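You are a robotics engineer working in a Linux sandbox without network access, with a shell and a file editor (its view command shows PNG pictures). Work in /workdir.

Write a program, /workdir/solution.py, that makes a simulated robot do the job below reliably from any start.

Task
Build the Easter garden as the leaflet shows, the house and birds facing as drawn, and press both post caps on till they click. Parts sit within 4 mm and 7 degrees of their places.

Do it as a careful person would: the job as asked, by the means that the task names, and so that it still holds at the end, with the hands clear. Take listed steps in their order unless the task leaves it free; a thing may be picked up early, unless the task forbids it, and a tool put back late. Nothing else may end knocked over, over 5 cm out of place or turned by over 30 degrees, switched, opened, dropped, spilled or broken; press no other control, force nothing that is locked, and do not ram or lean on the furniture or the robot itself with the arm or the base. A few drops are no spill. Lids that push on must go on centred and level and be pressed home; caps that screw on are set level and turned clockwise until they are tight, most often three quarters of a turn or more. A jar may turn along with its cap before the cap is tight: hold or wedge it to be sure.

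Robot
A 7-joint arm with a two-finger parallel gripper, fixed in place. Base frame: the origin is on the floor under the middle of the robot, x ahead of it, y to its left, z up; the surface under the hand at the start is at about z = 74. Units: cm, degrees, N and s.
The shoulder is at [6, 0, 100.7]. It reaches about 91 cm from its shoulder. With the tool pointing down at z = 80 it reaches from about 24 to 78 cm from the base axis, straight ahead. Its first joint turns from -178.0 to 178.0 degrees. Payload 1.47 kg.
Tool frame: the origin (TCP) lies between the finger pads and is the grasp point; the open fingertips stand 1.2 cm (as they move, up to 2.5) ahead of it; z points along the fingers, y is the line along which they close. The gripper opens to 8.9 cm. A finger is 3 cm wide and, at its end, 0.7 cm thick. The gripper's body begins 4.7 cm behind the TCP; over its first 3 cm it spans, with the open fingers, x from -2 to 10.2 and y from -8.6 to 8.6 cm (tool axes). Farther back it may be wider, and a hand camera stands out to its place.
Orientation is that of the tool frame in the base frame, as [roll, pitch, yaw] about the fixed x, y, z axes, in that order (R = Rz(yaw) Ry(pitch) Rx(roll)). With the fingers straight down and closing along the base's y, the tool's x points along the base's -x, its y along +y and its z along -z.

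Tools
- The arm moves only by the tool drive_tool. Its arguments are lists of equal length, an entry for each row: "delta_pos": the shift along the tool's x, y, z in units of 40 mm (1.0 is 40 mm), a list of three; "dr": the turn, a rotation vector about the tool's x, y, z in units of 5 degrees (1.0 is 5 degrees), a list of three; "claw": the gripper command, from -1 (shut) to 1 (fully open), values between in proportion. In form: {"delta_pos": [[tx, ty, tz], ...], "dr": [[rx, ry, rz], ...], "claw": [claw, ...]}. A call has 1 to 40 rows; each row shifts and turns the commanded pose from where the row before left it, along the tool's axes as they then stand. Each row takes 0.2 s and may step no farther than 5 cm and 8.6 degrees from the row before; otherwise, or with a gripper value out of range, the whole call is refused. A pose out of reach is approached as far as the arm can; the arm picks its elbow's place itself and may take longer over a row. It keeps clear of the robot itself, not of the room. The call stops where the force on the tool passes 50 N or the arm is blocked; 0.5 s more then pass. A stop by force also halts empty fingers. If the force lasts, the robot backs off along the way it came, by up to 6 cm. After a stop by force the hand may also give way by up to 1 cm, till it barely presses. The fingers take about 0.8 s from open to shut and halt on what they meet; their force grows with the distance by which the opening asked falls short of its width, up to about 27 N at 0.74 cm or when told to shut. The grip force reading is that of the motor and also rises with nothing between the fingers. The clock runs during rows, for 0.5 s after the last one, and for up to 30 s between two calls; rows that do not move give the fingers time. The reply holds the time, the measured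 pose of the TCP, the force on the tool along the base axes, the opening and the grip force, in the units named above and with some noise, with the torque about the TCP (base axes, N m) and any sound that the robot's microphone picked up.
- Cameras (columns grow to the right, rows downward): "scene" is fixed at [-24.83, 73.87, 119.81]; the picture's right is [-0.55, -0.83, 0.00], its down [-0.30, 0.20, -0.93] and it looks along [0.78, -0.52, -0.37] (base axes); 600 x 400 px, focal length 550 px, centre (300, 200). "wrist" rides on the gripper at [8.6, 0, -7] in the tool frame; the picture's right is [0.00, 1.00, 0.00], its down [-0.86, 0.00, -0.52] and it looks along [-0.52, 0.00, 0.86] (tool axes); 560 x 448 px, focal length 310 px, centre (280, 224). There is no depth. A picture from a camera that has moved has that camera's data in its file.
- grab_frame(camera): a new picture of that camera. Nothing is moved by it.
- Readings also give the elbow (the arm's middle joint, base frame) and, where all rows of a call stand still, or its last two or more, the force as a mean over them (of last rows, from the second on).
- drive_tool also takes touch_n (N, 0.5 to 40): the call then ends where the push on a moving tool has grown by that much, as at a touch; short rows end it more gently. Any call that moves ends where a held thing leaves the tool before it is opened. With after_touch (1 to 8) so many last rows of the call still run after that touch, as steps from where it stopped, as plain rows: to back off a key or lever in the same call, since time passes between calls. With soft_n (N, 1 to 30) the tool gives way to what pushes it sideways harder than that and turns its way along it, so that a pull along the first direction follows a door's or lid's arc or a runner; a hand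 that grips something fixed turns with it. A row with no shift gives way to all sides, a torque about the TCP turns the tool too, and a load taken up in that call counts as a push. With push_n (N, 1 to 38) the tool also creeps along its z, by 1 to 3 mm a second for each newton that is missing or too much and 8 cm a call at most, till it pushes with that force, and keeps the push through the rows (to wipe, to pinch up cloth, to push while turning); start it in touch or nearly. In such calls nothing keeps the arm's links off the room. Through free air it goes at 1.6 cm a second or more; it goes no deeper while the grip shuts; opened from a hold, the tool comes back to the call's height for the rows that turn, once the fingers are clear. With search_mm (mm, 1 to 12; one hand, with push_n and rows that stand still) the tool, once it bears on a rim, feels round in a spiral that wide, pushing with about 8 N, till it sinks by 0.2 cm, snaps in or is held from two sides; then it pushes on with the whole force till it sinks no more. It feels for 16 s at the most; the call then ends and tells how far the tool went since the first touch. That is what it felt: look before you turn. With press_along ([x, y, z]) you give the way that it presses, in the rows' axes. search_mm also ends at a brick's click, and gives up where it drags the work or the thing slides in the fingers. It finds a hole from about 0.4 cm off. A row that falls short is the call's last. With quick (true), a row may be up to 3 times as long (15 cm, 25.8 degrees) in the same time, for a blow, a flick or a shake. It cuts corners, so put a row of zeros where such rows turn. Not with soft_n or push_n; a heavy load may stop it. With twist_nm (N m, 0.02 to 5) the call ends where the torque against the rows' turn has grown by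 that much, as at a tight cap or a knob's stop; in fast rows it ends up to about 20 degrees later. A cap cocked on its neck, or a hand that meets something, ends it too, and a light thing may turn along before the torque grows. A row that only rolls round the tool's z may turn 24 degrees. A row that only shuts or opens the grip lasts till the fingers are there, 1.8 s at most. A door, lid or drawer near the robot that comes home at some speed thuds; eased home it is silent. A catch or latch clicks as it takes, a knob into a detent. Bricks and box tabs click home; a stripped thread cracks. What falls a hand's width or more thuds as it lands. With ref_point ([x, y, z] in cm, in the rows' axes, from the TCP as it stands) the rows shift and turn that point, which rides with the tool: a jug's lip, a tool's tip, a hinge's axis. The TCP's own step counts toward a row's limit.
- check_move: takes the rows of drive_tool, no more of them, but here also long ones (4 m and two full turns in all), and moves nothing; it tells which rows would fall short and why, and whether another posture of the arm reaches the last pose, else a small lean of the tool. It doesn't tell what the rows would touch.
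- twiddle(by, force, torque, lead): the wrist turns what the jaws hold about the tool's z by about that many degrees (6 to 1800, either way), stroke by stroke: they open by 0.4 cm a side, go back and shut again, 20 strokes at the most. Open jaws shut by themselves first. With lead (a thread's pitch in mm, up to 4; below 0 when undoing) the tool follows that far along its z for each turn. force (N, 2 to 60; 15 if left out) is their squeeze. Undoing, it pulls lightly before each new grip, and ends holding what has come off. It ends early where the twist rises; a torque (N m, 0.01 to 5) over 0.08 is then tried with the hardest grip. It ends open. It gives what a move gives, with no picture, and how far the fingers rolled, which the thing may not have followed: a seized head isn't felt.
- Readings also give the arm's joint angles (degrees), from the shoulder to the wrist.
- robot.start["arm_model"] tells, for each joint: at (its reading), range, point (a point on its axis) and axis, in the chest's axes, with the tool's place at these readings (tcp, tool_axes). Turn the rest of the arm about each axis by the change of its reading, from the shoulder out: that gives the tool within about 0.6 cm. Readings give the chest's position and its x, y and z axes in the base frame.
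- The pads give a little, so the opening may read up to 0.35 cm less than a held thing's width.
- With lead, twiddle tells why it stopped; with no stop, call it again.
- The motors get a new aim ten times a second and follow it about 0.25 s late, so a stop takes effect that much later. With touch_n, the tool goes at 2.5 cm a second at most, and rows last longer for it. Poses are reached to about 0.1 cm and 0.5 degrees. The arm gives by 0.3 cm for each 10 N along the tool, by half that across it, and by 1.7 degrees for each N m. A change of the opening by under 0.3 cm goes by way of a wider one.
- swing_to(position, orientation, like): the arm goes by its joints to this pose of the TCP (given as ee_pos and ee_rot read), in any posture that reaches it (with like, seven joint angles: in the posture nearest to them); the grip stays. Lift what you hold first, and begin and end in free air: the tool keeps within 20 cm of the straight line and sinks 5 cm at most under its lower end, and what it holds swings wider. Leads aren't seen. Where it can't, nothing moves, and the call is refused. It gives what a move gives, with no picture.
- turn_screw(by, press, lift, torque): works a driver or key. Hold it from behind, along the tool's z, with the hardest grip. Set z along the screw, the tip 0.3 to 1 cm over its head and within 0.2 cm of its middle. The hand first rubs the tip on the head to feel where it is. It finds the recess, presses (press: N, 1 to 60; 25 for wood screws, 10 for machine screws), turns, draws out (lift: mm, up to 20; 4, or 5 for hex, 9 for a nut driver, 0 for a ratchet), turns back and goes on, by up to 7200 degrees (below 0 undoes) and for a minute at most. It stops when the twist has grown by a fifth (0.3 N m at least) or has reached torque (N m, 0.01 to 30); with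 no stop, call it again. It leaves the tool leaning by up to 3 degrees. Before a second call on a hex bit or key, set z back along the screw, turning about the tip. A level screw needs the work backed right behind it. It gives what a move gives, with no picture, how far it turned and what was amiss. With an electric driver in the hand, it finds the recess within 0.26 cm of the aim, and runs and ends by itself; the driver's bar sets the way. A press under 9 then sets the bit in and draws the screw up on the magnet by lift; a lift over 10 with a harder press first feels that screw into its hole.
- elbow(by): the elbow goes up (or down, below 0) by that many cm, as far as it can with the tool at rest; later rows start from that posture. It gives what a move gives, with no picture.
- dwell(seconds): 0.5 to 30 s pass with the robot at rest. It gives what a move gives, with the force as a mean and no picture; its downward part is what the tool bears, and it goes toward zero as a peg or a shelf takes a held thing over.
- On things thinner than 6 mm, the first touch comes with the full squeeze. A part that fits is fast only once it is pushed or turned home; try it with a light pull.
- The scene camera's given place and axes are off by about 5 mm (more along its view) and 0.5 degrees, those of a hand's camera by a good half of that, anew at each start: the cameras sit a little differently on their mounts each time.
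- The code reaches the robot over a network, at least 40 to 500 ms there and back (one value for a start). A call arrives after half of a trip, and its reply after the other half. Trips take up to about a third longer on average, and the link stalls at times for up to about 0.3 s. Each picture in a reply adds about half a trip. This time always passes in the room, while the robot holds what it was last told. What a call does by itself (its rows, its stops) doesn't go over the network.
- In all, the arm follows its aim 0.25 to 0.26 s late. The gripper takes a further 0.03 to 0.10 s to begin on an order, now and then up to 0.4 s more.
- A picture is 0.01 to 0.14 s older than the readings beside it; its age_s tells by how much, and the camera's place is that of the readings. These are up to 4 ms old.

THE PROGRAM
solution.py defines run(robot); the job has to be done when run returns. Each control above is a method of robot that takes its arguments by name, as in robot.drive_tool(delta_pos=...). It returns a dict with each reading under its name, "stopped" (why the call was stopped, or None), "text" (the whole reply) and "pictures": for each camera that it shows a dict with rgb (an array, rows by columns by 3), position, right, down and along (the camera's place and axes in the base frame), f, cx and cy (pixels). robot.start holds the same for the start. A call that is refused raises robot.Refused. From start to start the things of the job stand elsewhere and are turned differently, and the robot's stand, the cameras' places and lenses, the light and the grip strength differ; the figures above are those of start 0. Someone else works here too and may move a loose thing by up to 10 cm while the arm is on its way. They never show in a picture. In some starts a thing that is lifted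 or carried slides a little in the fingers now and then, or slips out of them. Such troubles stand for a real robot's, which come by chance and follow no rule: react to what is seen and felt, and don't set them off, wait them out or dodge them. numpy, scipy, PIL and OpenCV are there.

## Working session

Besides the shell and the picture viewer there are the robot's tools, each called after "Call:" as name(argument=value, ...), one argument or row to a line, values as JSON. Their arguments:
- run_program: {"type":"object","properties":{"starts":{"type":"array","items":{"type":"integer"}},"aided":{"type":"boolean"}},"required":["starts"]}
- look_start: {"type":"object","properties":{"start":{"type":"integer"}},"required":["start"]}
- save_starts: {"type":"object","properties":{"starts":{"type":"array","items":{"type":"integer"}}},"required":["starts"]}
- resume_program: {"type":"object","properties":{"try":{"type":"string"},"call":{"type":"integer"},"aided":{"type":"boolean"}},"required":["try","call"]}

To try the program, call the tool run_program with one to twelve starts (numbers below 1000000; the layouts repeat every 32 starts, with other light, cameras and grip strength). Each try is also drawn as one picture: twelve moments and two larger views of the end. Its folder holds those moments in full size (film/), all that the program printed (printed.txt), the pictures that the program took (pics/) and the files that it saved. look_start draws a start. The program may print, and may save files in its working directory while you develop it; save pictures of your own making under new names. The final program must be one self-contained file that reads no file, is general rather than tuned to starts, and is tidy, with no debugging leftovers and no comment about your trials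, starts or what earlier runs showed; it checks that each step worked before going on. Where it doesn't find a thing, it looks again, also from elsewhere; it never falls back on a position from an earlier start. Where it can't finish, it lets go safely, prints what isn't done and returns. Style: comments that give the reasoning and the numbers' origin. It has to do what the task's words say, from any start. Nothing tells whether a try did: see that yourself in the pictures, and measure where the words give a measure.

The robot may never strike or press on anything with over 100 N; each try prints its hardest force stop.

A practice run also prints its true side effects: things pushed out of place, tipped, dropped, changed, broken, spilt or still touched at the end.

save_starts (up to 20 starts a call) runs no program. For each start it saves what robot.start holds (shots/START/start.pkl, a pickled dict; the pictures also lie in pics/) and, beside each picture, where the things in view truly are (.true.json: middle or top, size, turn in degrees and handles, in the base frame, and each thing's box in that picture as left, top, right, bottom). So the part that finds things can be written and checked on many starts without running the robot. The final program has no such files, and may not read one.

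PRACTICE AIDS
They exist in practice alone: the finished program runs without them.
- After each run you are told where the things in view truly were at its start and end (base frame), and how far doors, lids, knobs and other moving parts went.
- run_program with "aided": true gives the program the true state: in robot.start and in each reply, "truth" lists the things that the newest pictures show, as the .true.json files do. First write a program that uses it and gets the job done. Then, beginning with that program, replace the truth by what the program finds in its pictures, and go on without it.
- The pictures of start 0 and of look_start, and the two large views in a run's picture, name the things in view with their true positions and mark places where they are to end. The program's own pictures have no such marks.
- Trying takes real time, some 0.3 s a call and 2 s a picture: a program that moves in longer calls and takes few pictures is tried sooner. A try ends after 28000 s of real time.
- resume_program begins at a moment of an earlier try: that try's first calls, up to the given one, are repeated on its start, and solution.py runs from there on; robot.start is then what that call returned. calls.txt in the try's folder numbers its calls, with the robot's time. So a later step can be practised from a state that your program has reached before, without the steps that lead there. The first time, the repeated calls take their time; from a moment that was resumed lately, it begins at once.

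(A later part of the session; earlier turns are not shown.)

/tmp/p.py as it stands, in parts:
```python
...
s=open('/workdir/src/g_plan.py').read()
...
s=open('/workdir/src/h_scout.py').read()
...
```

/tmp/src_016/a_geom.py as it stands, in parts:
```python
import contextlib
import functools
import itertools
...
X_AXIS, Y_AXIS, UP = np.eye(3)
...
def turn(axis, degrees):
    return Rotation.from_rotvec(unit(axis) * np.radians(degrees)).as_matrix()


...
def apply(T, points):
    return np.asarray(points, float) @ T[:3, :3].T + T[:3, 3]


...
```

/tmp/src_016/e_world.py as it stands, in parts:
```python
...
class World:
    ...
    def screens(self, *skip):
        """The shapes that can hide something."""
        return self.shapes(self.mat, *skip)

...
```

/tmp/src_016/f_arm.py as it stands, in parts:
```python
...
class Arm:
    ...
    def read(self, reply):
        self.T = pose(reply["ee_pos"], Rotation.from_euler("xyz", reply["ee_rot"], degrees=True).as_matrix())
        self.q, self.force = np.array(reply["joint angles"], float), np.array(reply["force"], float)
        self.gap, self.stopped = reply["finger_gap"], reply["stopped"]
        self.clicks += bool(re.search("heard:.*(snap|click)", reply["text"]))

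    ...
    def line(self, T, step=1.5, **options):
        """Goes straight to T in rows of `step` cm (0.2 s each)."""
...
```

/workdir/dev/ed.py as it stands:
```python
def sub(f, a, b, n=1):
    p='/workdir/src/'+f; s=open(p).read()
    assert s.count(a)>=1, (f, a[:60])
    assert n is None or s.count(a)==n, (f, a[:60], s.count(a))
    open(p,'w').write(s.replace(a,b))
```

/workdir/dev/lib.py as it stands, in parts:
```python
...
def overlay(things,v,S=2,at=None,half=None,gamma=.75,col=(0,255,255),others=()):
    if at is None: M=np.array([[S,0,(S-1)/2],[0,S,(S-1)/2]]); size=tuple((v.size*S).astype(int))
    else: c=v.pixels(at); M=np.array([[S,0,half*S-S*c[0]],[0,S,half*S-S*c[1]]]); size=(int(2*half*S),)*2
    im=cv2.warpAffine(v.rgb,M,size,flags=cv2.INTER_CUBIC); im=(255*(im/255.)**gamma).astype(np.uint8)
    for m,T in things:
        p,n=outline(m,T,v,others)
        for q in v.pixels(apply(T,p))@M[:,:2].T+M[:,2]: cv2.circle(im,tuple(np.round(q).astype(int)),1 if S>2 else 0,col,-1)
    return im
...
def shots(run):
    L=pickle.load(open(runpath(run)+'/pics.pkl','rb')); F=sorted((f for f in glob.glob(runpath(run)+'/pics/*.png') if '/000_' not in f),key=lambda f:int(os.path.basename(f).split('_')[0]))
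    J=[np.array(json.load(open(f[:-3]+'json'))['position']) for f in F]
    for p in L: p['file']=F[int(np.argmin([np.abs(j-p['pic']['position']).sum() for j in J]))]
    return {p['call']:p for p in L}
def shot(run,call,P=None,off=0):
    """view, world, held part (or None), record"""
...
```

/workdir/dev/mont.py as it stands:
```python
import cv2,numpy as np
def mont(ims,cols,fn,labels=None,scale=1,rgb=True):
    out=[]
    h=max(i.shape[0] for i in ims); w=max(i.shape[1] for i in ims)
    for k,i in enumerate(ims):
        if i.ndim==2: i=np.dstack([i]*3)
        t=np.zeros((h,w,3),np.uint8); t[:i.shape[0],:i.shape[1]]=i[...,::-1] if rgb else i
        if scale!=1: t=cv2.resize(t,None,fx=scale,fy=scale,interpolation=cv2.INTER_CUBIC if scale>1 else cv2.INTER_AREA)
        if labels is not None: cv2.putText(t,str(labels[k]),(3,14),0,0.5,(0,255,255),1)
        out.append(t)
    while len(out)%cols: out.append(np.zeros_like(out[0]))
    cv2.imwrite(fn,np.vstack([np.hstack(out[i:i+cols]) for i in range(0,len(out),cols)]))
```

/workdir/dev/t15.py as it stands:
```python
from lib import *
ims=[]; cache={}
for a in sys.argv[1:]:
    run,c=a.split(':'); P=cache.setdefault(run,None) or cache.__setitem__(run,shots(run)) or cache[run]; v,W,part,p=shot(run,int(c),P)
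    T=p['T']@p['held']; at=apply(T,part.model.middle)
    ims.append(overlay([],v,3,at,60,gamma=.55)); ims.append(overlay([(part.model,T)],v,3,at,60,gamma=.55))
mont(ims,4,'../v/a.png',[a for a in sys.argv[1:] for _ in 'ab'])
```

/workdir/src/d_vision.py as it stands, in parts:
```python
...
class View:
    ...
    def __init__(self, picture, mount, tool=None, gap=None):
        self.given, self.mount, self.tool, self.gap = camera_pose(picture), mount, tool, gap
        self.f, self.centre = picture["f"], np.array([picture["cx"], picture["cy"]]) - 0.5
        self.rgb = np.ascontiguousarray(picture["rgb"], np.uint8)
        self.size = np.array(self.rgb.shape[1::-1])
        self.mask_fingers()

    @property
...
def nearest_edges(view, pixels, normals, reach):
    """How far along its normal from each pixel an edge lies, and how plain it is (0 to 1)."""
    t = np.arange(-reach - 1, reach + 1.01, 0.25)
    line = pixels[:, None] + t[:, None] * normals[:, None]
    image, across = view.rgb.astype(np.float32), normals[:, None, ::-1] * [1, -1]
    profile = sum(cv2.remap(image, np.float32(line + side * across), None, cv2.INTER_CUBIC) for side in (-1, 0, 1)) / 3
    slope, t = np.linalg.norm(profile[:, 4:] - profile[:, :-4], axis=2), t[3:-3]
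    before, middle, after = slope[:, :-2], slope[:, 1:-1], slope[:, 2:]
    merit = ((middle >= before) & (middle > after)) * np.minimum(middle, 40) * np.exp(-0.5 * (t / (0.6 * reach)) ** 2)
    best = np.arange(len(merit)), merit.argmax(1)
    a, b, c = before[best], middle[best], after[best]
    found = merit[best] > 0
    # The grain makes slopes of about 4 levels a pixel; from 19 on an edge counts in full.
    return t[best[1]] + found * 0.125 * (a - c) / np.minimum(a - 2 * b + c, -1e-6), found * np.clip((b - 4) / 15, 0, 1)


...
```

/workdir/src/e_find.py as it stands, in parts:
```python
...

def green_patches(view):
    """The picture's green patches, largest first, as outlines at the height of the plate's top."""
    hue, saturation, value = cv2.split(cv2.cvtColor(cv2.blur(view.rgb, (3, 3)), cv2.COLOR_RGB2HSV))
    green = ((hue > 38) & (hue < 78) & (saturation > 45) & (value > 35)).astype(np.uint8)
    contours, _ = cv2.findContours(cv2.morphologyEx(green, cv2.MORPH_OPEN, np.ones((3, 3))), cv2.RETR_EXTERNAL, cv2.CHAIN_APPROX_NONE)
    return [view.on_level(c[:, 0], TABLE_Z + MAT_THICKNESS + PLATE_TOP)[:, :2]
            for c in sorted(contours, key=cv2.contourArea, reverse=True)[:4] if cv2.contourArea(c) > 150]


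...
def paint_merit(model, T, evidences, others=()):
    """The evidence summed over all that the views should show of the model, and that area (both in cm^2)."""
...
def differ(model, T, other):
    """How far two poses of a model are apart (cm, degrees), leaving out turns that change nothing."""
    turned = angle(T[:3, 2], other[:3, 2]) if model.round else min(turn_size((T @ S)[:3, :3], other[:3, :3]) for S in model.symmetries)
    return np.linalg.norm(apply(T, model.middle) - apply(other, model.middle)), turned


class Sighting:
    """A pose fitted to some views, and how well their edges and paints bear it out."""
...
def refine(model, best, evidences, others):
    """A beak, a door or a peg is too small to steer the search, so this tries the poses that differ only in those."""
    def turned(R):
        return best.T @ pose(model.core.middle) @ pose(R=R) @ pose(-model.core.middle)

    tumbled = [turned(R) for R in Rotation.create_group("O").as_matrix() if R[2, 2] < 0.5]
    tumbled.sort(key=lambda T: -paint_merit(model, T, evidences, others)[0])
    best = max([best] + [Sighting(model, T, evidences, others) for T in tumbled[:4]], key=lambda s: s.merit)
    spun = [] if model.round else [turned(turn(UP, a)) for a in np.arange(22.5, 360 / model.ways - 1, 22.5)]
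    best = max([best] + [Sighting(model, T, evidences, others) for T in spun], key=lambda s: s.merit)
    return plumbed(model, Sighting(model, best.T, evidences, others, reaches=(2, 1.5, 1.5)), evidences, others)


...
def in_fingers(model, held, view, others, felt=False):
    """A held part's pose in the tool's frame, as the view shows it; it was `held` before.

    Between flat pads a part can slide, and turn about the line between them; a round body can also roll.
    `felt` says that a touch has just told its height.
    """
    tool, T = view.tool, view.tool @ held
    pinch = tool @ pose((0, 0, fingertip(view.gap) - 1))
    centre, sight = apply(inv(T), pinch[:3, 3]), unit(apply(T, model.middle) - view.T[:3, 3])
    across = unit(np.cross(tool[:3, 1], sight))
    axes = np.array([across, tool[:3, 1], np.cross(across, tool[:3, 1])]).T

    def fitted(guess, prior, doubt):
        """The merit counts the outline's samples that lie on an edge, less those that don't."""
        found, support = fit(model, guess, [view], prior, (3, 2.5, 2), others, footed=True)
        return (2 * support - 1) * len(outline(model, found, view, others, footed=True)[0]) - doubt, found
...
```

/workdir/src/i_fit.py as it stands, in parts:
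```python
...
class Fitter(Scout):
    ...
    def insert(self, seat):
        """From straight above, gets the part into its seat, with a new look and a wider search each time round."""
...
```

```bash
cd /workdir/dev; OMP_NUM_THREADS=1 python3 t15.py 17s9:664 17s9:667 17s9:672; cat t21.py
```

```text
from lib import *
import multiprocessing as mp
def cases(run):
    P=shots(run); last=None; out=[]
    for c in sorted(P):
        s=P[c]['snap']
        if s and s['part'] is not None:
            if last!=s['part']: H0=s['held']; n=0
            if n<2: out.append((run,c,H0))
            n+=1
        last=s and s['part']
    return out
def job(a):
    run,c,H0=a; v,W,part,p=shot(run,c); m=part.model; oth=W.screens(); t=time.time()
    H=in_fingers(m,H0,v,oth); dt=time.time()-t
    txt=f"{run} {c} {part.name:12s} {(H[:3,3]-H0[:3,3]).round(2)} rot {np.degrees(difference(H,H0,np.zeros(3))[3:]).round(1)} {dt:.1f}s"
    if SL:
        pinch=pose((0,0,fingertip(v.gap)-1)); down=v.tool[:3,:3].T@(v.tool[:3,1]*v.tool[2,1]-UP); sight=unit((v.tool@H)[:3,3]-v.T[:3,3]); txt+=' |'
        for d,a in ((.15,0),(.45,0),(.8,0),(0,4),(0,-4),(.3,12),(.3,-12)):
            Hp=inv(pose(d*down)@pinch@pose(R=turn(Y_AXIS,a))@inv(pinch))@H; G=in_fingers(m,Hp,v,oth)
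            e=v.tool[:3,:3]@(G[:3,3]-H[:3,3]); txt+=f" {np.linalg.norm(e-sight*(e@sight)):.2f}/{e@sight:+.2f}/{differ(m,G,H)[1]:.0f}"
    return txt
SL=len(sys.argv)>2
if __name__=='__main__':
    C=sum((cases(r) for r in sys.argv[1].split(',')),[])
    if SL: C=C[1::2]
    for t in mp.Pool(2).imap(job,C): print(t)
```

View /workdir/v/a.png

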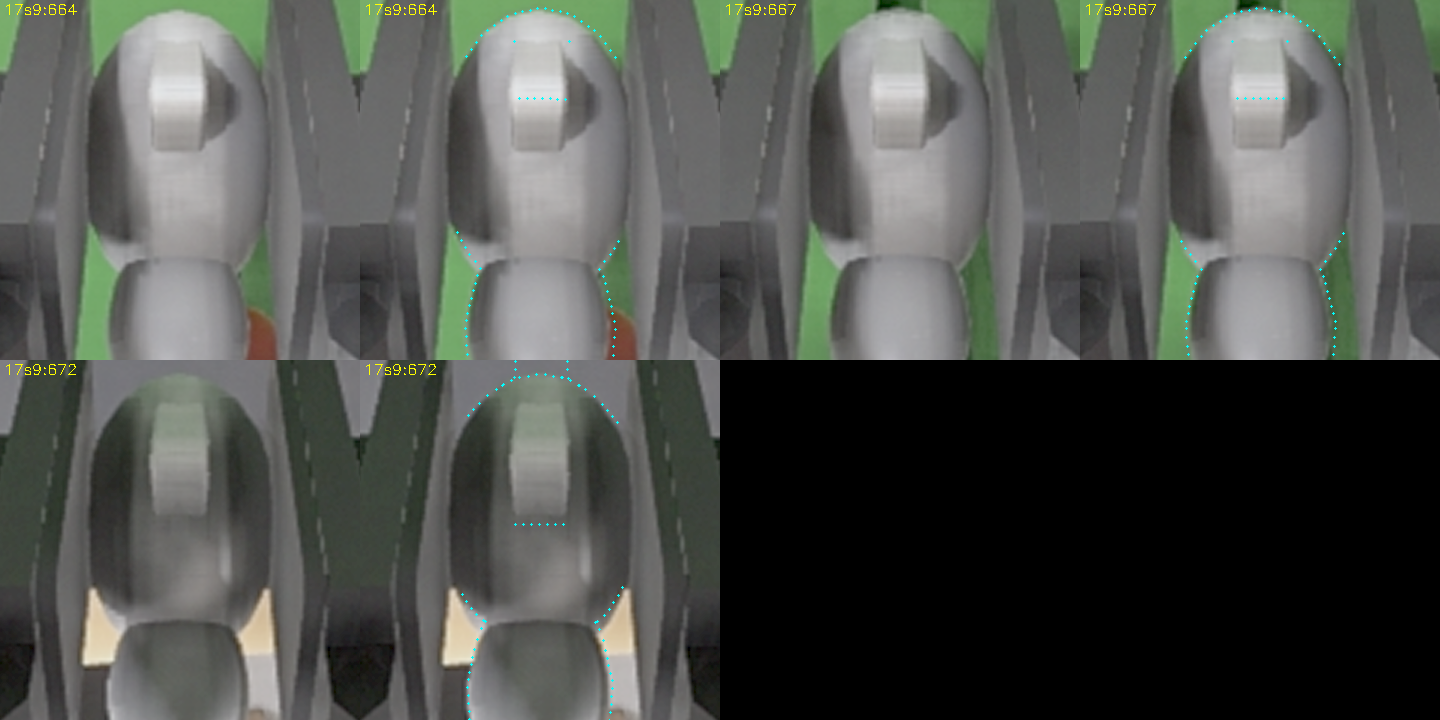

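```bash
cd /workdir; awk '/==== 18 chick move 0/,/==== 19/' runs/017_start6/log.txt | grep -v ' \. ' | cut -c1-170 | head -50; python3 dev/sumlog.py 17s6 17s9 | cut -c1-260
```

```text
[ 667  1104] work_on ==== 18 chick move 0
[ 675  1113]   identify -> chick [10.33 -5.55  2.74] tilt 0 yaw -21 sup 0.83 paint 2.4 area 27.7 merit 136.5
[ 675  1114]   plan -> to plate [ 3.34 10.53  0.9 ] tilt 0 yaw -90 cost 1.7 w 2.90 open 3.9 lean 20/20 cam [ 0.8  0.5 -0.3] [ 0.8 -0.5 -0.3] tcp [0.35 0.54 4.05]
[ 679  1118]     last_look -> [-0.01  0.01  0.02]
[ 683  1122]   pick -> gap 2.75 of 2.9 off [-0.02  0.   -0.01]
[ 686  1127]   regard -> True foot moved [ 0.03  0.1  -0.04] turn(tool) [-4.1 -0.7 -4.3] spin 5.4
[ 689  1131]     regard -> True foot moved [ 0.01 -0.01 -0.03] turn(tool) [ 0.  -0.5 -0.2] spin 0.2
[ 691  1135]     sink -> aim [ 0. -0.] -0.0 hover [ 0.02 -0.01  1.44] end [-0.02 -0.01  1.12] 0.2 F [0.  1.5 0.4]
[ 693  1139]     sink -> aim [0.01 0.02] -0.8 hover [0.01 0.01 1.33] end [-0.02 -0.01  1.08] -0.8 F [ 0.5  0.4 -0.3]
[ 698  1151]     sink -> aim [0.05 0.03] -0.4 hover [0.09 0.06 1.39] end [0.03 0.05 0.77] -0.8 F [ 0.  -0.3 -1. ]
[ 700  1154]     held_sideways -> True
[ 703  1159]     sink -> aim [-0.05 -0.06] 0.0 hover [-0.14 -0.01  1.39] end [-0.15 -0.    1.19] 0.0 F [-0.5  0.3  1.6]
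[ 705  1163]     sink -> aim [0.05 0.03] -0.4 hover [0.1  0.03 1.38] end [0.05 0.01 1.09] -0.5 F [ 1.2 -1.   0.5]
[ 707  1166]     sink -> aim [-0.05 -0.09] -0.4 hover [-0.05 -0.1   1.3 ] end [-0.15 -0.21  1.2 ] -0.4 F [-0.2 -0.7  0.3]
[ 711  1175]     sink -> aim [-0.03 -0.08] 0.4 hover [ 0.05 -0.06  1.33] end [0.04 0.01 0.76] 0.4 F [-0.1 -0.4 -0.2]
[ 713  1180]     held_sideways -> True
[ 716  1183]     sink -> aim [-0.05 -0.09] -0.4 hover [-0.01 -0.15  1.44] end [-0.16 -0.2   1.2 ] -0.1 F [-0.4 -0.7  0.1]
[ 718  1187]     sink -> aim [-0.03 -0.08] 0.4 hover [ 0.05 -0.06  1.32] end [ 0.03 -0.02  1.08] -0.1 F [-1.1 -0.6  0.8]
[ 720  1190]     regard -> True foot moved [ 0.02 -0.   -0.02] turn(tool) [ 0.1 -0.   0.2] spin -0.2
[ 722  1195]     sink -> aim [ 0. -0.] -0.0 hover [-0.   -0.05  1.42] end [-0.02 -0.    1.12] 0.2 F [ 0.5 -0.8 -0.5]
[ 724  1198]     sink -> aim [ 0. -0.] -0.0 hover [-0.06 -0.    1.32] end [-0.05 -0.    1.14] 0.2 F [ 0.3 -1.3  0.3]
[ 726  1202]     sink -> aim [0.06 0.02] 0.2 hover [ 0.03 -0.08  1.32] end [-0.03  0.03  1.11] 0.2 F [-0.4 -0.4  0.9]
[ 728  1206]     sink -> aim [0.06 0.02] 0.2 hover [ 0.1  -0.03  1.42] end [0.09 0.   1.16] 0.3 F [ 0.4 -0.4  0.3]
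[ 730  1209]     sink -> aim [-0.04 -0.09] -0.0 hover [-0.09 -0.16  1.38] end [-0.09 -0.16  1.19] -0.3 F [ 0.1 -0.3  0.4]
[ 733  1220]     sink -> aim [0.06 0.12] 1.1 hover [0.1  0.16 1.38] end [0.01 0.1  0.1 ] 1.3 F [-0.2 -0.9  0.8]
[ 738  1226]   standing -> chick 0.06 n1 [-0.   -0.01  0.06] turn 0.5
[ 738  1226] work_on ==== 19 egg move 0
## 17s6

23/39s 0 post#0 [plate c0.0 w1.60 l0/0] track -> holders True [0.07 0.03] 0.08 track -> plate True [0.08 0.  ] 0.02rr...
54/90s 1 post#0 [plate c0.0 w1.60 l0/0] track -> plate True [-0.11 -0.06] -0.01rr.
79/122s 2 picket#0 [plate c0.0 w0.50 l0/0] track -> plate True [0.06 0.07] 0.02rr.
103/157s 3 picket#0 [plate c0.0 w0.50 l0/0]rr.
125/189s 4 picket#0 [plate c0.0 w0.50 l0/0] track -> plate True [-0.07  0.03] -0.06rr.
148/224s 5 picket#0 [plate c0.0 w0.50 l0/0]rr.
171/261s 6 picket#0 [plate c0.0 w0.50 l0/0]rr.
193/296s 7 picket#0 [plate c0.0 w0.50 l0/0]rr.
221/339s 8 rail#0 [plate c1.2 w1.70 l0/0] track -> holders True [-0.16 -0.01] -0.02rr.
244/381s 9 cap#0 [plate c1.5 w2.02 l0/0] track -> plate True [0.08 0.05] 0.11rr.
274/432s 10 cap#0 [plate c2.0 w2.02 l0/0] track -> plate True [-0.09 -0.04] -0.05rr...
307/511s 11 house#0 [plate c0.0 w4.00 l0/0]rr.
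338/565s 12 roof#0 [plate c0.4 w4.80 l0/0]rr.
368/614s 13 red tulip#0 [none] [R mat c1.8 w0.65 l4/3] <382:left the tool> !!pick it slipped out of the fingers
382/637s 13 red tulip#1 search red tulip [mat c25.4 w2.15 l20/17] !!pick the fingers didn't get it
403/707s 13 red tulip#2 [none] [R mat c2.3 w0.63 l10/10]
427/744s 13 red tulip#3 [plate c5.7 w2.15 l30/53]rr...
462/803s 14 pink tulip#0 [mat c13.3 w0.60 l0/5]r
487/860s 14 pink tulip#1 [plate c3.6 w2.15 l60/23]rr.
519/899s 15 purple tulip#0 [none] [R mat c0.1 w2.53 l4/4]
546/933s 15 purple tulip#1 [plate c7.1 w2.15 l40/44]rr..
577/972s 16 hen#0 [holders c8.4 w4.88 l30/30]rr.
607/1014s 16 hen#1 [plate c0.3 w2.60 l0/0] track -> holders True [ 0.02 -0.07] 0.04rr.
632/1049s 17 chick#0 [plate c2.1 w2.90 l20/20] track -> plate True [-0.03 -0.02] -0.26r track -> plate True [0.07 0.07] 0.27r.
667/1104s 18 chick#0 [plate c1.7 w2.90 l20/20] R(0.03,0.10,-0.04;-1,s5)r... hs:True.... hs:True..r......
738/1226s 19 egg#0 [plate c1.6 w2.60 l20/20]rr. inspect all
end 1295s
## 17s9

24/38s 0 post#0 [plate c0.0 w1.60 l0/0]rr......
61/95s 1 post#0 [plate c0.0 w1.60 l0/0] track -> plate True [ 0.03 -0.07] 0.04rr.
85/122s 2 picket#0 [plate c0.0 w0.50 l0/0] track -> holders True [-0.02 -0.09] -0.03rr.
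110/157s 3 picket#0 [plate c0.0 w0.50 l0/0]rr..
134/192s 4 picket#0 [plate c0.0 w0.50 l0/0]rr.
160/229s 5 picket#0 [plate c0.0 w0.50 l0/0]rr.
186/265s 6 picket#0 [plate c0.0 w0.50 l0/0]rr..
211/300s 7 picket#0 [plate c0.1 w0.50 l0/0]rr..
236/339s 8 rail#0 [plate c1.1 w1.70 l0/0] R(0.02,-0.02,0.26;-0,s0) replan nowr.
259/379s 9 cap#0 [plate c2.0 w2.02 l0/0]rr.
290/425s 10 cap#0 [plate c2.0 w2.02 l0/0]rr.
319/476s 11 house#0 [mat c9.5 w4.80 l40/50] R(-0.13,0.00,0.13;-3,s0)
345/532s 11 house#1 [none] [mat c12.1 w4.80 l70/20]r
374/604s 11 house#2 [mat c6.9 w4.80 l0/1]r
398/653s 11 house#3 [plate c2.9 w4.80 l60/30] R(-0.06,-0.02,0.48;-3,s0) replan nowr.
430/705s 12 roof#0 [plate c0.4 w4.80 l0/0] R(0.00,-0.04,0.28;0,s-0) replan nowr.
460/754s 13 red tulip#0 [none] [R mat c4.1 w2.61 l31/31]
485/791s 13 red tulip#1 [plate c5.1 w2.15 l50/32]rr...
520/841s 14 pink tulip#0 [mat c9.8 w2.15 l0/1]r
546/875s 14 pink tulip#1 [plate c3.7 w2.15 l60/23]rr.
578/908s 15 purple tulip#0 [mat c25.9 w2.15 l22/21]r
610/946s 15 purple tulip#1 [plate c3.6 w2.15 l60/23] track -> plate True [-0.11 -0.07] -0.58rr..
643/983s 16 hen#0 [plate c1.4 w2.60 l10/10]r R(0.83,0.02,0.01;14,s0) !!insert it didn't go in recover holding R(-0.49,-0.02,-0.12;-10,s0) replan now
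679/1021s 16 hen#1 [holders c5.5 w2.60 l30/26] track -> holders True [-0.1  -0.13] -0.01rr.
710/1068s 16 hen#2 [plate c0.3 w2.60 l0/0] track -> holders True [0.08 0.09] -0.08 track -> plate True [0.09 0.05] -0.02rr.
736/1100s 17 chick#0 [plate c1.8 w2.90 l20/20]rr.
766/1137s 18 chick#0 [plate c1.8 w2.90 l20/20] track -> plate True [-0.05 -0.08] 0.00rr.
795/1172s 19 egg#0 [plate c2.6 w2.60 l30/30] R(0.03,-0.03,0.07;-0,s-13) replan nowr.. inspect all
end 1240s
```

```bash
cd /workdir/dev; cat mock.py t24.py runmock.sh ed.py; cat t29.py
```

```text
"""Kinematic mock with perfect perception."""
from lib import *
STEPS=None; RESUME=None; VERBOSE=False; LOGNAME=os.environ.get('LOGNAME_','/tmp/mock.txt')
exec(compile(open('/workdir/dev/hooks.py').read(),'hooks','exec'))
class Refused(Exception): pass
class Fake:
    Refused=Refused
        st=Un(open(path,'rb')).load(); s.kin,s.q,s.T,s.gap=st['kin'],st['q'],st['aim'],st['asked']; s.width=0; s.start=s.reply(); s.time=0
    def reply(s,stopped=None):
        return {'ee_pos':s.T[:3,3].tolist(),'ee_rot':Rotation.from_matrix(s.T[:3,:3]).as_euler('xyz',degrees=True).tolist(),'joint angles':s.q.tolist(),'force':[0,0,0],'finger_gap':s.gap,'stopped':stopped,'text':''}
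    def swing_to(s,position,orientation,like):
        s.T=pose(position,Rotation.from_euler('xyz',orientation,degrees=True).as_matrix()); s.q=np.array(like); return s.reply()
    def drive_tool(s,delta_pos,dr,claw,**k):
        s.gap=max(s.width,(claw[0]+1)*4.44); Ts=[]; T=s.T
        for d,r in zip(delta_pos,dr): T=T@pose(np.array(d)*4,Rotation.from_rotvec(np.radians(np.array(r)*5)).as_matrix()); Ts.append(T)
        for T in Ts[::-4][::-1]:
            q,ok=s.kin.inverse(T,s.q)
            if not ok[0]: log('!! OUT OF REACH in line', s.q.round()); s.T=s.kin.forward(q)[0][0]; s.q=q[0]; return s.reply()
            s.q,s.T=q[0],T
        return s.reply()
def mockify():
    Arm.look=lambda s:None
    Scout.track=lambda s,c,v:True
    def locate(s,part):
        if part.T is None: raise Setback('unknown')
        v=s.views_of(apply(part.T, part.model.corners), (20, 25, 31), 3, 35, [part])
        if len(v)<2: raise Setback('too few views')
        return v
    Scout.locate=locate
    def last_look(s,part,views): pass
    Fitter.last_look=last_look; Fitter.regard=lambda s,c,**k:True
    pk=Fitter.pick
    def pick(s,part,move,views):
        r=s.robot.r; r.width=0; sg=s.arm.set_gap
        def set_gap(g):
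            r.width=move.width if g==0 else 0; sg(g)
        s.arm.set_gap=set_gap
        try: return pk(s,part,move,views)
        finally: del s.arm.set_gap
    Fitter.pick=pick
    def ins(s,seat): s.arm.line(s.over(seat,seat.depth+1.2)); s.arm.line(s.over(seat,0)); s.arm.clicks+=s.part.model is CAP
    Fitter.insert=ins; Fitter.set_down=ins
    lg=Fitter.let_go
    def let_go(s,o,c): s.robot.r.width=0; lg(s,o,c)
    Fitter.let_go=let_go
    def standing(s,part,seat,views): return 0.0
    Fitter.standing=standing
    def click_on(s,cap,c): s.press(cap,25)
    Builder.click_on=click_on
def start(path,steps=None):
    global STEPS; STEPS=steps; STATE['mock']=True
    return load_job(Spy(Fake(path)),path)
import sys,os
os.environ['LOGNAME_']=f'/tmp/mock_{sys.argv[1]}.txt'
exec(open('mock.py').read())
mockify(); hook_all()
s=sys.argv[1]; path=(glob.glob(f'../runs/013_start{s}/state00.pkl')+glob.glob(f'../runs/014_start{s}/state0022.pkl'))[0]
job=start(path,eval(sys.argv[2]) if len(sys.argv)>2 else None); t=time.time()
import io,contextlib
buf=io.StringIO()
with contextlib.redirect_stdout(buf): ok=job.build()
print(s,ok,'calls',STATE['calls'],f'cpu {time.time()-t:.0f}','moves',[x.moves for x in job.steps],'|',buf.getvalue().replace('\n',' ')[:200])
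#!/bin/bash
# runmock.sh script "starts" args
export OMP_NUM_THREADS=1
echo $2 | tr ' ' '\n' | xargs -P 2 -I{} timeout 560 python3 $1 {} $3
def sub(f, a, b, n=1):
    p='/workdir/src/'+f; s=open(p).read()
    assert s.count(a)>=1, (f, a[:60])
    assert n is None or s.count(a)==n, (f, a[:60], s.count(a))
    open(p,'w').write(s.replace(a,b))
import sys,os
os.environ['LOGNAME_']='/tmp/x.txt'
exec(open('mock.py').read())
def rough(job,p):
    t=time.time(); relief=job.world.relief(p); g=Grasps.anyhow(p.model,p.T,relief,job.router,job.rng); t1=time.time()
    c=g.costs_at(relief,job.router,p.T,np.isfinite(g.cost),.7)
    stops=[Seat(s.carrier,shifted(s.on_carrier,.5*UP),0,s.cost) for s in job.rests(p.model,p.T[:3,:3],relief)]
    m=plan_move(g,p.T,stops,relief,job.router)
    print(p.name,len(g.tools),'room',np.isfinite(c).sum(),movetxt(job,p,m and (m,)),f'{t1-t:.1f} {time.time()-t1:.1f}')
    return m
if __name__=='__main__':
  for s,n in ((2,'hen'),(3,'roof'),(3,'hen'),(5,'egg'),(5,'red tulip'),(6,'red tulip'),(8,'pink tulip'),(9,'red tulip'),(12,'roof')):
    job=start(f'../runs/013_start{s}/state00.pkl'); p=[p for p in job.world.parts if p.name==n][0]; rough(job,p)
  job=start('../runs/016_start4/state0227.pkl')
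  for p in job.world.parts[:9]:
    if p.carrier is None: rough(job,p)
```

```bash
cd /workdir; cp -r src /tmp/src_017; cd dev; OMP_NUM_THREADS=1 python3 t21.py 15s4,15s7,16s4,16s7,17s6,17s9 > /tmp/ih_old.txt 2>&1; wc -l /tmp/ih_old.txt
cat > /tmp/e1.py <<'E'
import sys; sys.path.insert(0,'/workdir/dev')
from ed import sub
sub('e_find.py','''    tumbled = [turned(R) for R in Rotation.create_group("O").as_matrix() if R[2, 2] < 0.5]
    tumbled.sort(key=lambda T: -paint_merit(model, T, evidences, others)[0])
    best = max([best] + [Sighting(model, T, evidences, others) for T in tumbled[:4]], key=lambda s: s.merit)
    spun = [] if model.round else [turned(turn(UP, a)) for a in np.arange(22.5, 360 / model.ways - 1, 22.5)]
    best = max([best] + [Sighting(model, T, evidences, others) for T in spun], key=lambda s: s.merit)
''','''    for _ in range(3):  # until none of them is better
        before = best.T
        tumbled = [turned(R) for R in Rotation.create_group("O").as_matrix() if R[2, 2] < 0.5]
        tumbled.sort(key=lambda T: -paint_merit(model, T, evidences, others)[0])
        best = max([best] + [Sighting(model, T, evidences, others) for T in tumbled[:4]], key=lambda s: s.merit)
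        spun = [] if model.round else [turned(turn(UP, a)) for a in np.arange(22.5, 360 / model.ways - 1, 22.5)]
        best = max([best] + [Sighting(model, T, evidences, others) for T in spun], key=lambda s: s.merit)
        if differ(model, best.T, before)[1] < 15:
            break
''')
sub('e_find.py','''def green_patches(view):
    """The picture's green patches, largest first, as outlines at the height of the plate's top."""
    hue, saturation, value = cv2.split(cv2.cvtColor(cv2.blur(view.rgb, (3, 3)), cv2.COLOR_RGB2HSV))
    green = ((hue > 38) & (hue < 78) & (saturation > 45) & (value > 35)).astype(np.uint8)
''','''def green_pixels(view, saturation, value):
    """Where the picture has the plate's hue (OpenCV counts it in half degrees), at least so strong and bright."""
    return cv2.inRange(cv2.cvtColor(cv2.blur(view.rgb, (3, 3)), cv2.COLOR_RGB2HSV), (39, saturation, value), (77, 255, 255))


def green_patches(view):
    """The picture's green patches, largest first, as outlines at the height of the plate's top."""
    green = green_pixels(view, 45, 35)
''')
sub('e_find.py','''    tool, T = view.tool, view.tool @ held
''','''    if "stem" not in model.paints:  # a hole right behind the foot would pass for it
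        view = copy.copy(view)
        view.heeded = np.float32(cv2.erode(green_pixels(view, 85, 5), np.ones((5, 5), np.uint8)) == 0)
    tool, T = view.tool, view.tool @ held
''')
sub('a_geom.py','import functools','import copy\nimport functools')
sub('d_vision.py','''        self.size = np.array(self.rgb.shape[1::-1])
''','''        self.size = np.array(self.rgb.shape[1::-1])
        self.heeded = np.ones(self.rgb.shape[:2], np.float32)  # 0 where edges don't count
''')
sub('d_vision.py','''    best = np.arange(len(merit)), merit.argmax(1)
''','''    merit *= cv2.remap(view.heeded, np.float32(line[:, 3:-3]), None, cv2.INTER_NEAREST)
    best = np.arange(len(merit)), merit.argmax(1)
''')
E
python3 /tmp/e1.py; OMP_NUM_THREADS=1 python3 t21.py 15s4,15s7,16s4,16s7,17s6,17s9 > /tmp/ih_new.txt 2>&1
python3 - <<'E'
import re,numpy as np
a=open('/tmp/ih_old.txt').read().splitlines(); b=open('/tmp/ih_new.txt').read().splitlines(); print(len(a),len(b))
def v(l): m=re.findall(r'\[([^\]]*)\]',l); return np.array(m[0].split(),float),np.array(m[1].split(),float)
for x,y in zip(a,b):
    (p,r),(q,s)=v(x),v(y)
    if np.abs(p-q).max()>0.05 or np.abs(r-s).max()>1.5 or np.abs(q).max()>0.15: print(x[:-5],'=>',q,s)
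E
```

```text
144 /tmp/ih_old.txt
144 144
15s7 35 post         [-0.03  0.02  0.  ] rot [-0.1 -0.7  0. ] => [-0.11  0.02  0.13] [-0.  0.  0.]
16s7 378 house        [-0.11  0.01  0.03] rot [ 0.4 -0.9  0.1] => [-0.08  0.01  0.1 ] [0.5 0.9 0.1]
16s7 381 house        [-0.01  0.04  0.03] rot [ 0.2  0.9 -0.1] => [-0.11  0.02  0.03] [ 0.4 -0.9 -0. ]
17s9 248 rail         [ 0.02 -0.02  0.26] rot [ 0.1 -0.3 -0. ] => [ 0.02 -0.02  0.26] [ 0.1 -0.3 -0. ]
17s9 251 rail         [ 0.02 -0.02  0.26] rot [ 0.2 -0.3 -0. ] => [ 0.02 -0.02  0.26] [ 0.2 -0.3 -0. ]
17s9 419 house        [-0.06 -0.02  0.48] rot [-0.2 -2.8 -0.1] => [-0.06 -0.02  0.48] [-0.2 -2.8 -0.1]
17s9 422 house        [-0.08 -0.02  0.49] rot [-0.2 -2.9  0. ] => [-0.08 -0.02  0.49] [-0.2 -2.9  0. ]
17s9 449 roof         [ 0.   -0.04  0.28] rot [0.2 0.4 0. ] => [ 0.   -0.04  0.28] [0.2 0.4 0. ]
17s9 452 roof         [-0.   -0.04  0.27] rot [ 0.2  0.2 -0. ] => [-0.   -0.04  0.27] [ 0.2  0.2 -0. ]
17s9 667 hen          [ 0.64 -0.    0.17] rot [-0.1 13.  -0.1] => [-0.04 -0.03 -0.01] [-0.1 -0.2 -0.1]
```

```bash
cd /workdir; diff -rq src /tmp/src_017; cd dev; grep post /tmp/ih_new.txt; awk '/==== 0 post/,/==== 2/' ../runs/016_start7/log.txt | grep -v ' \. ' | cut -c1-160 | head -40
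```

```text
Files src/a_geom.py and /tmp/src_017/a_geom.py differ
Files src/d_vision.py and /tmp/src_017/d_vision.py differ
Files src/e_find.py and /tmp/src_017/e_find.py differ
15s4 35 post         [-0.11 -0.07 -0.05] rot [-0. -1. -0.] 1.0s
15s7 35 post         [-0.11  0.02  0.13] rot [-0.  0.  0.] 1.0s
16s4 35 post         [-0.12 -0.02 -0.05] rot [ 0.2 -1.2  0.1] 1.0s
16s4 38 post         [-0.11 -0.03 -0.05] rot [ 0.2 -1.1  0.1] 1.0s
16s4 70 post         [-0.12 -0.03 -0.07] rot [ 0.1 -0.9  0. ] 1.0s
16s4 73 post         [-0.12 -0.03 -0.07] rot [ 0.1 -0.9  0. ] 1.0s
16s7 35 post         [-0.05  0.02 -0.02] rot [ 0.1 -0.5  0. ] 1.0s
16s7 38 post         [-0.04  0.02 -0.02] rot [ 0.1 -0.4  0. ] 1.0s
16s7 107 post         [-0.04  0.03 -0.01] rot [ 0.1 -0.6  0. ] 1.1s
16s7 110 post         [-0.03  0.03 -0.01] rot [ 0.  -0.4 -0. ] 1.0s
17s6 36 post         [-0.03 -0.    0.01] rot [-0.2 -0.9 -0. ] 1.1s
17s6 39 post         [-0.03 -0.    0.01] rot [-0.1 -0.8 -0. ] 0.8s
17s6 68 post         [-0.03 -0.01  0.02] rot [ 0.1 -0.9 -0.1] 1.0s
17s6 71 post         [-0.01 -0.    0.03] rot [ 0.  -0.8 -0. ] 1.1s
17s9 37 post         [-0.03 -0.02  0.  ] rot [-0.4 -0.6 -0. ] 1.1s
17s9 40 post         [-0.03 -0.02  0.  ] rot [-0.2 -0.6  0. ] 1.1s
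17s9 74 post         [-0.08 -0.03 -0.03] rot [ 0.1 -0.9 -0. ] 1.1s
17s9 77 post         [-0.08 -0.03 -0.03] rot [ 0.1 -1.  -0.1] 1.1s
[  22    38] work_on ==== 0 post move 0
[  22    40]   plan -> to plate [-11.99  20.61   0.91] tilt 0 yaw -0 cost 0.0 w 1.6 open 2.4 lean 0/0 cam [ 0.  1. -0.] [ 0.  1. -0.] tcp [0.   0.   4.31]
[  26    50]     last_look -> [ 0.01 -0.03  0.  ]
[  30    54]   pick -> gap 1.58 of 1.6 off [0.01 0.   0.09]
[  35    59]   regard -> True foot moved [-0.05  0.02 -0.02] turn(tool) [ 0.1 -0.6  0. ] spin -0.0
[  38    62]     regard -> True foot moved [-0.08 -0.    0.13] turn(tool) [0.1 0.6 0. ] spin -0.0
[  41    68]     sink -> aim [-0.  0.] -0.0 hover [0.04 0.01 1.46] end [0.01 0.03 0.97] 0.1 F [-0.1  1.1  0.6]
[  44    75]     sink -> aim [-0.01 -0.03] -0.0 hover [-0.02 -0.03  1.32] end [-0.04 -0.08  0.9 ] 0.1 F [-0.3 -0.4  0.1]
[  48    81]     sink -> aim [0.   0.02] -0.0 hover [0.02 0.07 1.4 ] end [0.04 0.07 0.93] 0.1 F [-0.1  0.9  0.3]
[  52    87]     sink -> aim [ 0.   -0.03] -0.0 hover [ 0.02 -0.15  1.35] end [ 0.02 -0.15  0.86] 0.1 F [ 0.8 -0.2 -0.3]
[  54    91]     held_sideways -> True
[  58    97]     sink -> aim [-0.05  0.05] -0.0 hover [-0.16  0.09  1.34] end [-0.11  0.12  0.92] 0.1 F [0.2 1.1 1. ]
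[  62   104]     sink -> aim [0.03 0.  ] -0.0 hover [ 0.02 -0.02  1.44] end [ 0.04 -0.05  0.92] 0.1 F [-0.1 -1.5  0.6]
[  66   110]     sink -> aim [-0.03  0.06] -0.0 hover [-0.07  0.07  1.41] end [-0.07  0.04  0.94] 0.1 F [-0.1  0.9  0. ]
[  70   116]     sink -> aim [0.06 0.11] -0.0 hover [0.04 0.17 1.45] end [0.01 0.19 0.92] 0.1 F [0.3 0.4 1.5]
[  74   122]     sink -> aim [ 0.14 -0.01] -0.0 hover [ 0.25 -0.02  1.44] end [0.22 0.01 0.99] -0.4 F [ 0.1 -0.2  0.4]
[  76   124]     regard -> True foot moved [ 0.01  0.01 -0.  ] turn(tool) [-0.2  0.2  0.1] spin -0.1
[  79   130]     sink -> aim [-0.  0.] -0.0 hover [ 0.03 -0.09  1.36] end [ 0.01 -0.13  0.87] 0.0 F [-1.  -0.8  1.2]
[  81   133]     held_sideways -> False
[  83   135]     regard -> True foot moved [0.08 0.   0.11] turn(tool) [-0.1 -0.5  0. ] spin -0.0
[  85   138]     sink -> aim [-0.  0.] -0.0 hover [-0.03  0.12  1.44] end [-0.03  0.09  1.09] 0.1 F [ 1.3 -0.1  0.3]
[  88   145]     sink -> aim [ 0.01 -0.05] -0.0 hover [ 0.03 -0.08  1.41] end [ 0.03 -0.07 -0.02] 0.1 F [0.6 0.1 1.3]
[  93   148]   standing -> post -0.01 n1 [-0.    0.   -0.01] turn 0.4
[  93   148] work_on ==== 1 post move 0
[  93   151]   plan -> to plate [12.   20.58  0.9 ] tilt 0 yaw -0 cost 0.0 w 1.6 open 2.4 lean 0/0 cam [ 0.  1. -0.] [ 0.  1. -0.] tcp [0.   0.   4.31]
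[  98   154]     last_look -> [-0.05 -0.01  0.02]
[ 102   157]   pick -> gap 1.6 of 1.6 off [ 0.04  0.   -0.03]
[ 107   163]   regard -> True foot moved [-0.04  0.03 -0.01] turn(tool) [ 0.1 -0.6  0. ] spin -0.0
[ 110   166]     regard -> True foot moved [0.01 0.   0.  ] turn(tool) [-0.   0.1 -0. ] spin 0.0
[ 113   174]     sink -> aim [-0.  0.] -0.0 hover [0.04 0.07 1.4 ] end [ 0.01 -0.07  0.97] 0.1 F [ 0.4  0.2 -0.7]
[ 115   178]     sink -> aim [-0.01  0.03] -0.0 hover [-0.01  0.1   1.47] end [0.01 0.1  1.09] 0.1 F [ 0.6  0.4 -0.5]
[ 119   190]     sink -> aim [-0.01 -0.01] -0.0 hover [-0.04  0.05  1.4 ] end [-0.03 -0.02  0.01] -0.4 F [ 0.2 -1.   0.5]
[ 124   193]   standing -> post -0.09 n1 [-0.03  0.   -0.09] turn 0.5
[ 124   193] work_on ==== 2 picket move 0
```

```bash
cd /workdir/dev; cat > t42.py <<'E'
from lib import *
ims=[];lab=[]
for a in sys.argv[1:]:
    run,c=a.split(':'); P=shots(run); c=int(c); v,W,part,p=shot(run,c,P)
    first=min(k for k in P if P[k]['snap'] and P[k]['snap']['part']==p['snap']['part'] and abs(k-c)<40); H0=P[first]['snap']['held']
    H=in_fingers(part.model,H0,v,W.screens())
    for h in (None,H0,H):
        T=p['T']@(H0 if h is None else h); at=apply(p['T']@H0,part.model.middle)
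        ims.append(overlay([] if h is None else [(part.model,T)],v,4,at,56,gamma=.55)); lab.append(a)
mont(ims,3,'../v/a.png',lab)
E
OMP_NUM_THREADS=1 python3 t42.py 15s7:35 16s4:70
```

```text
(no output)
```

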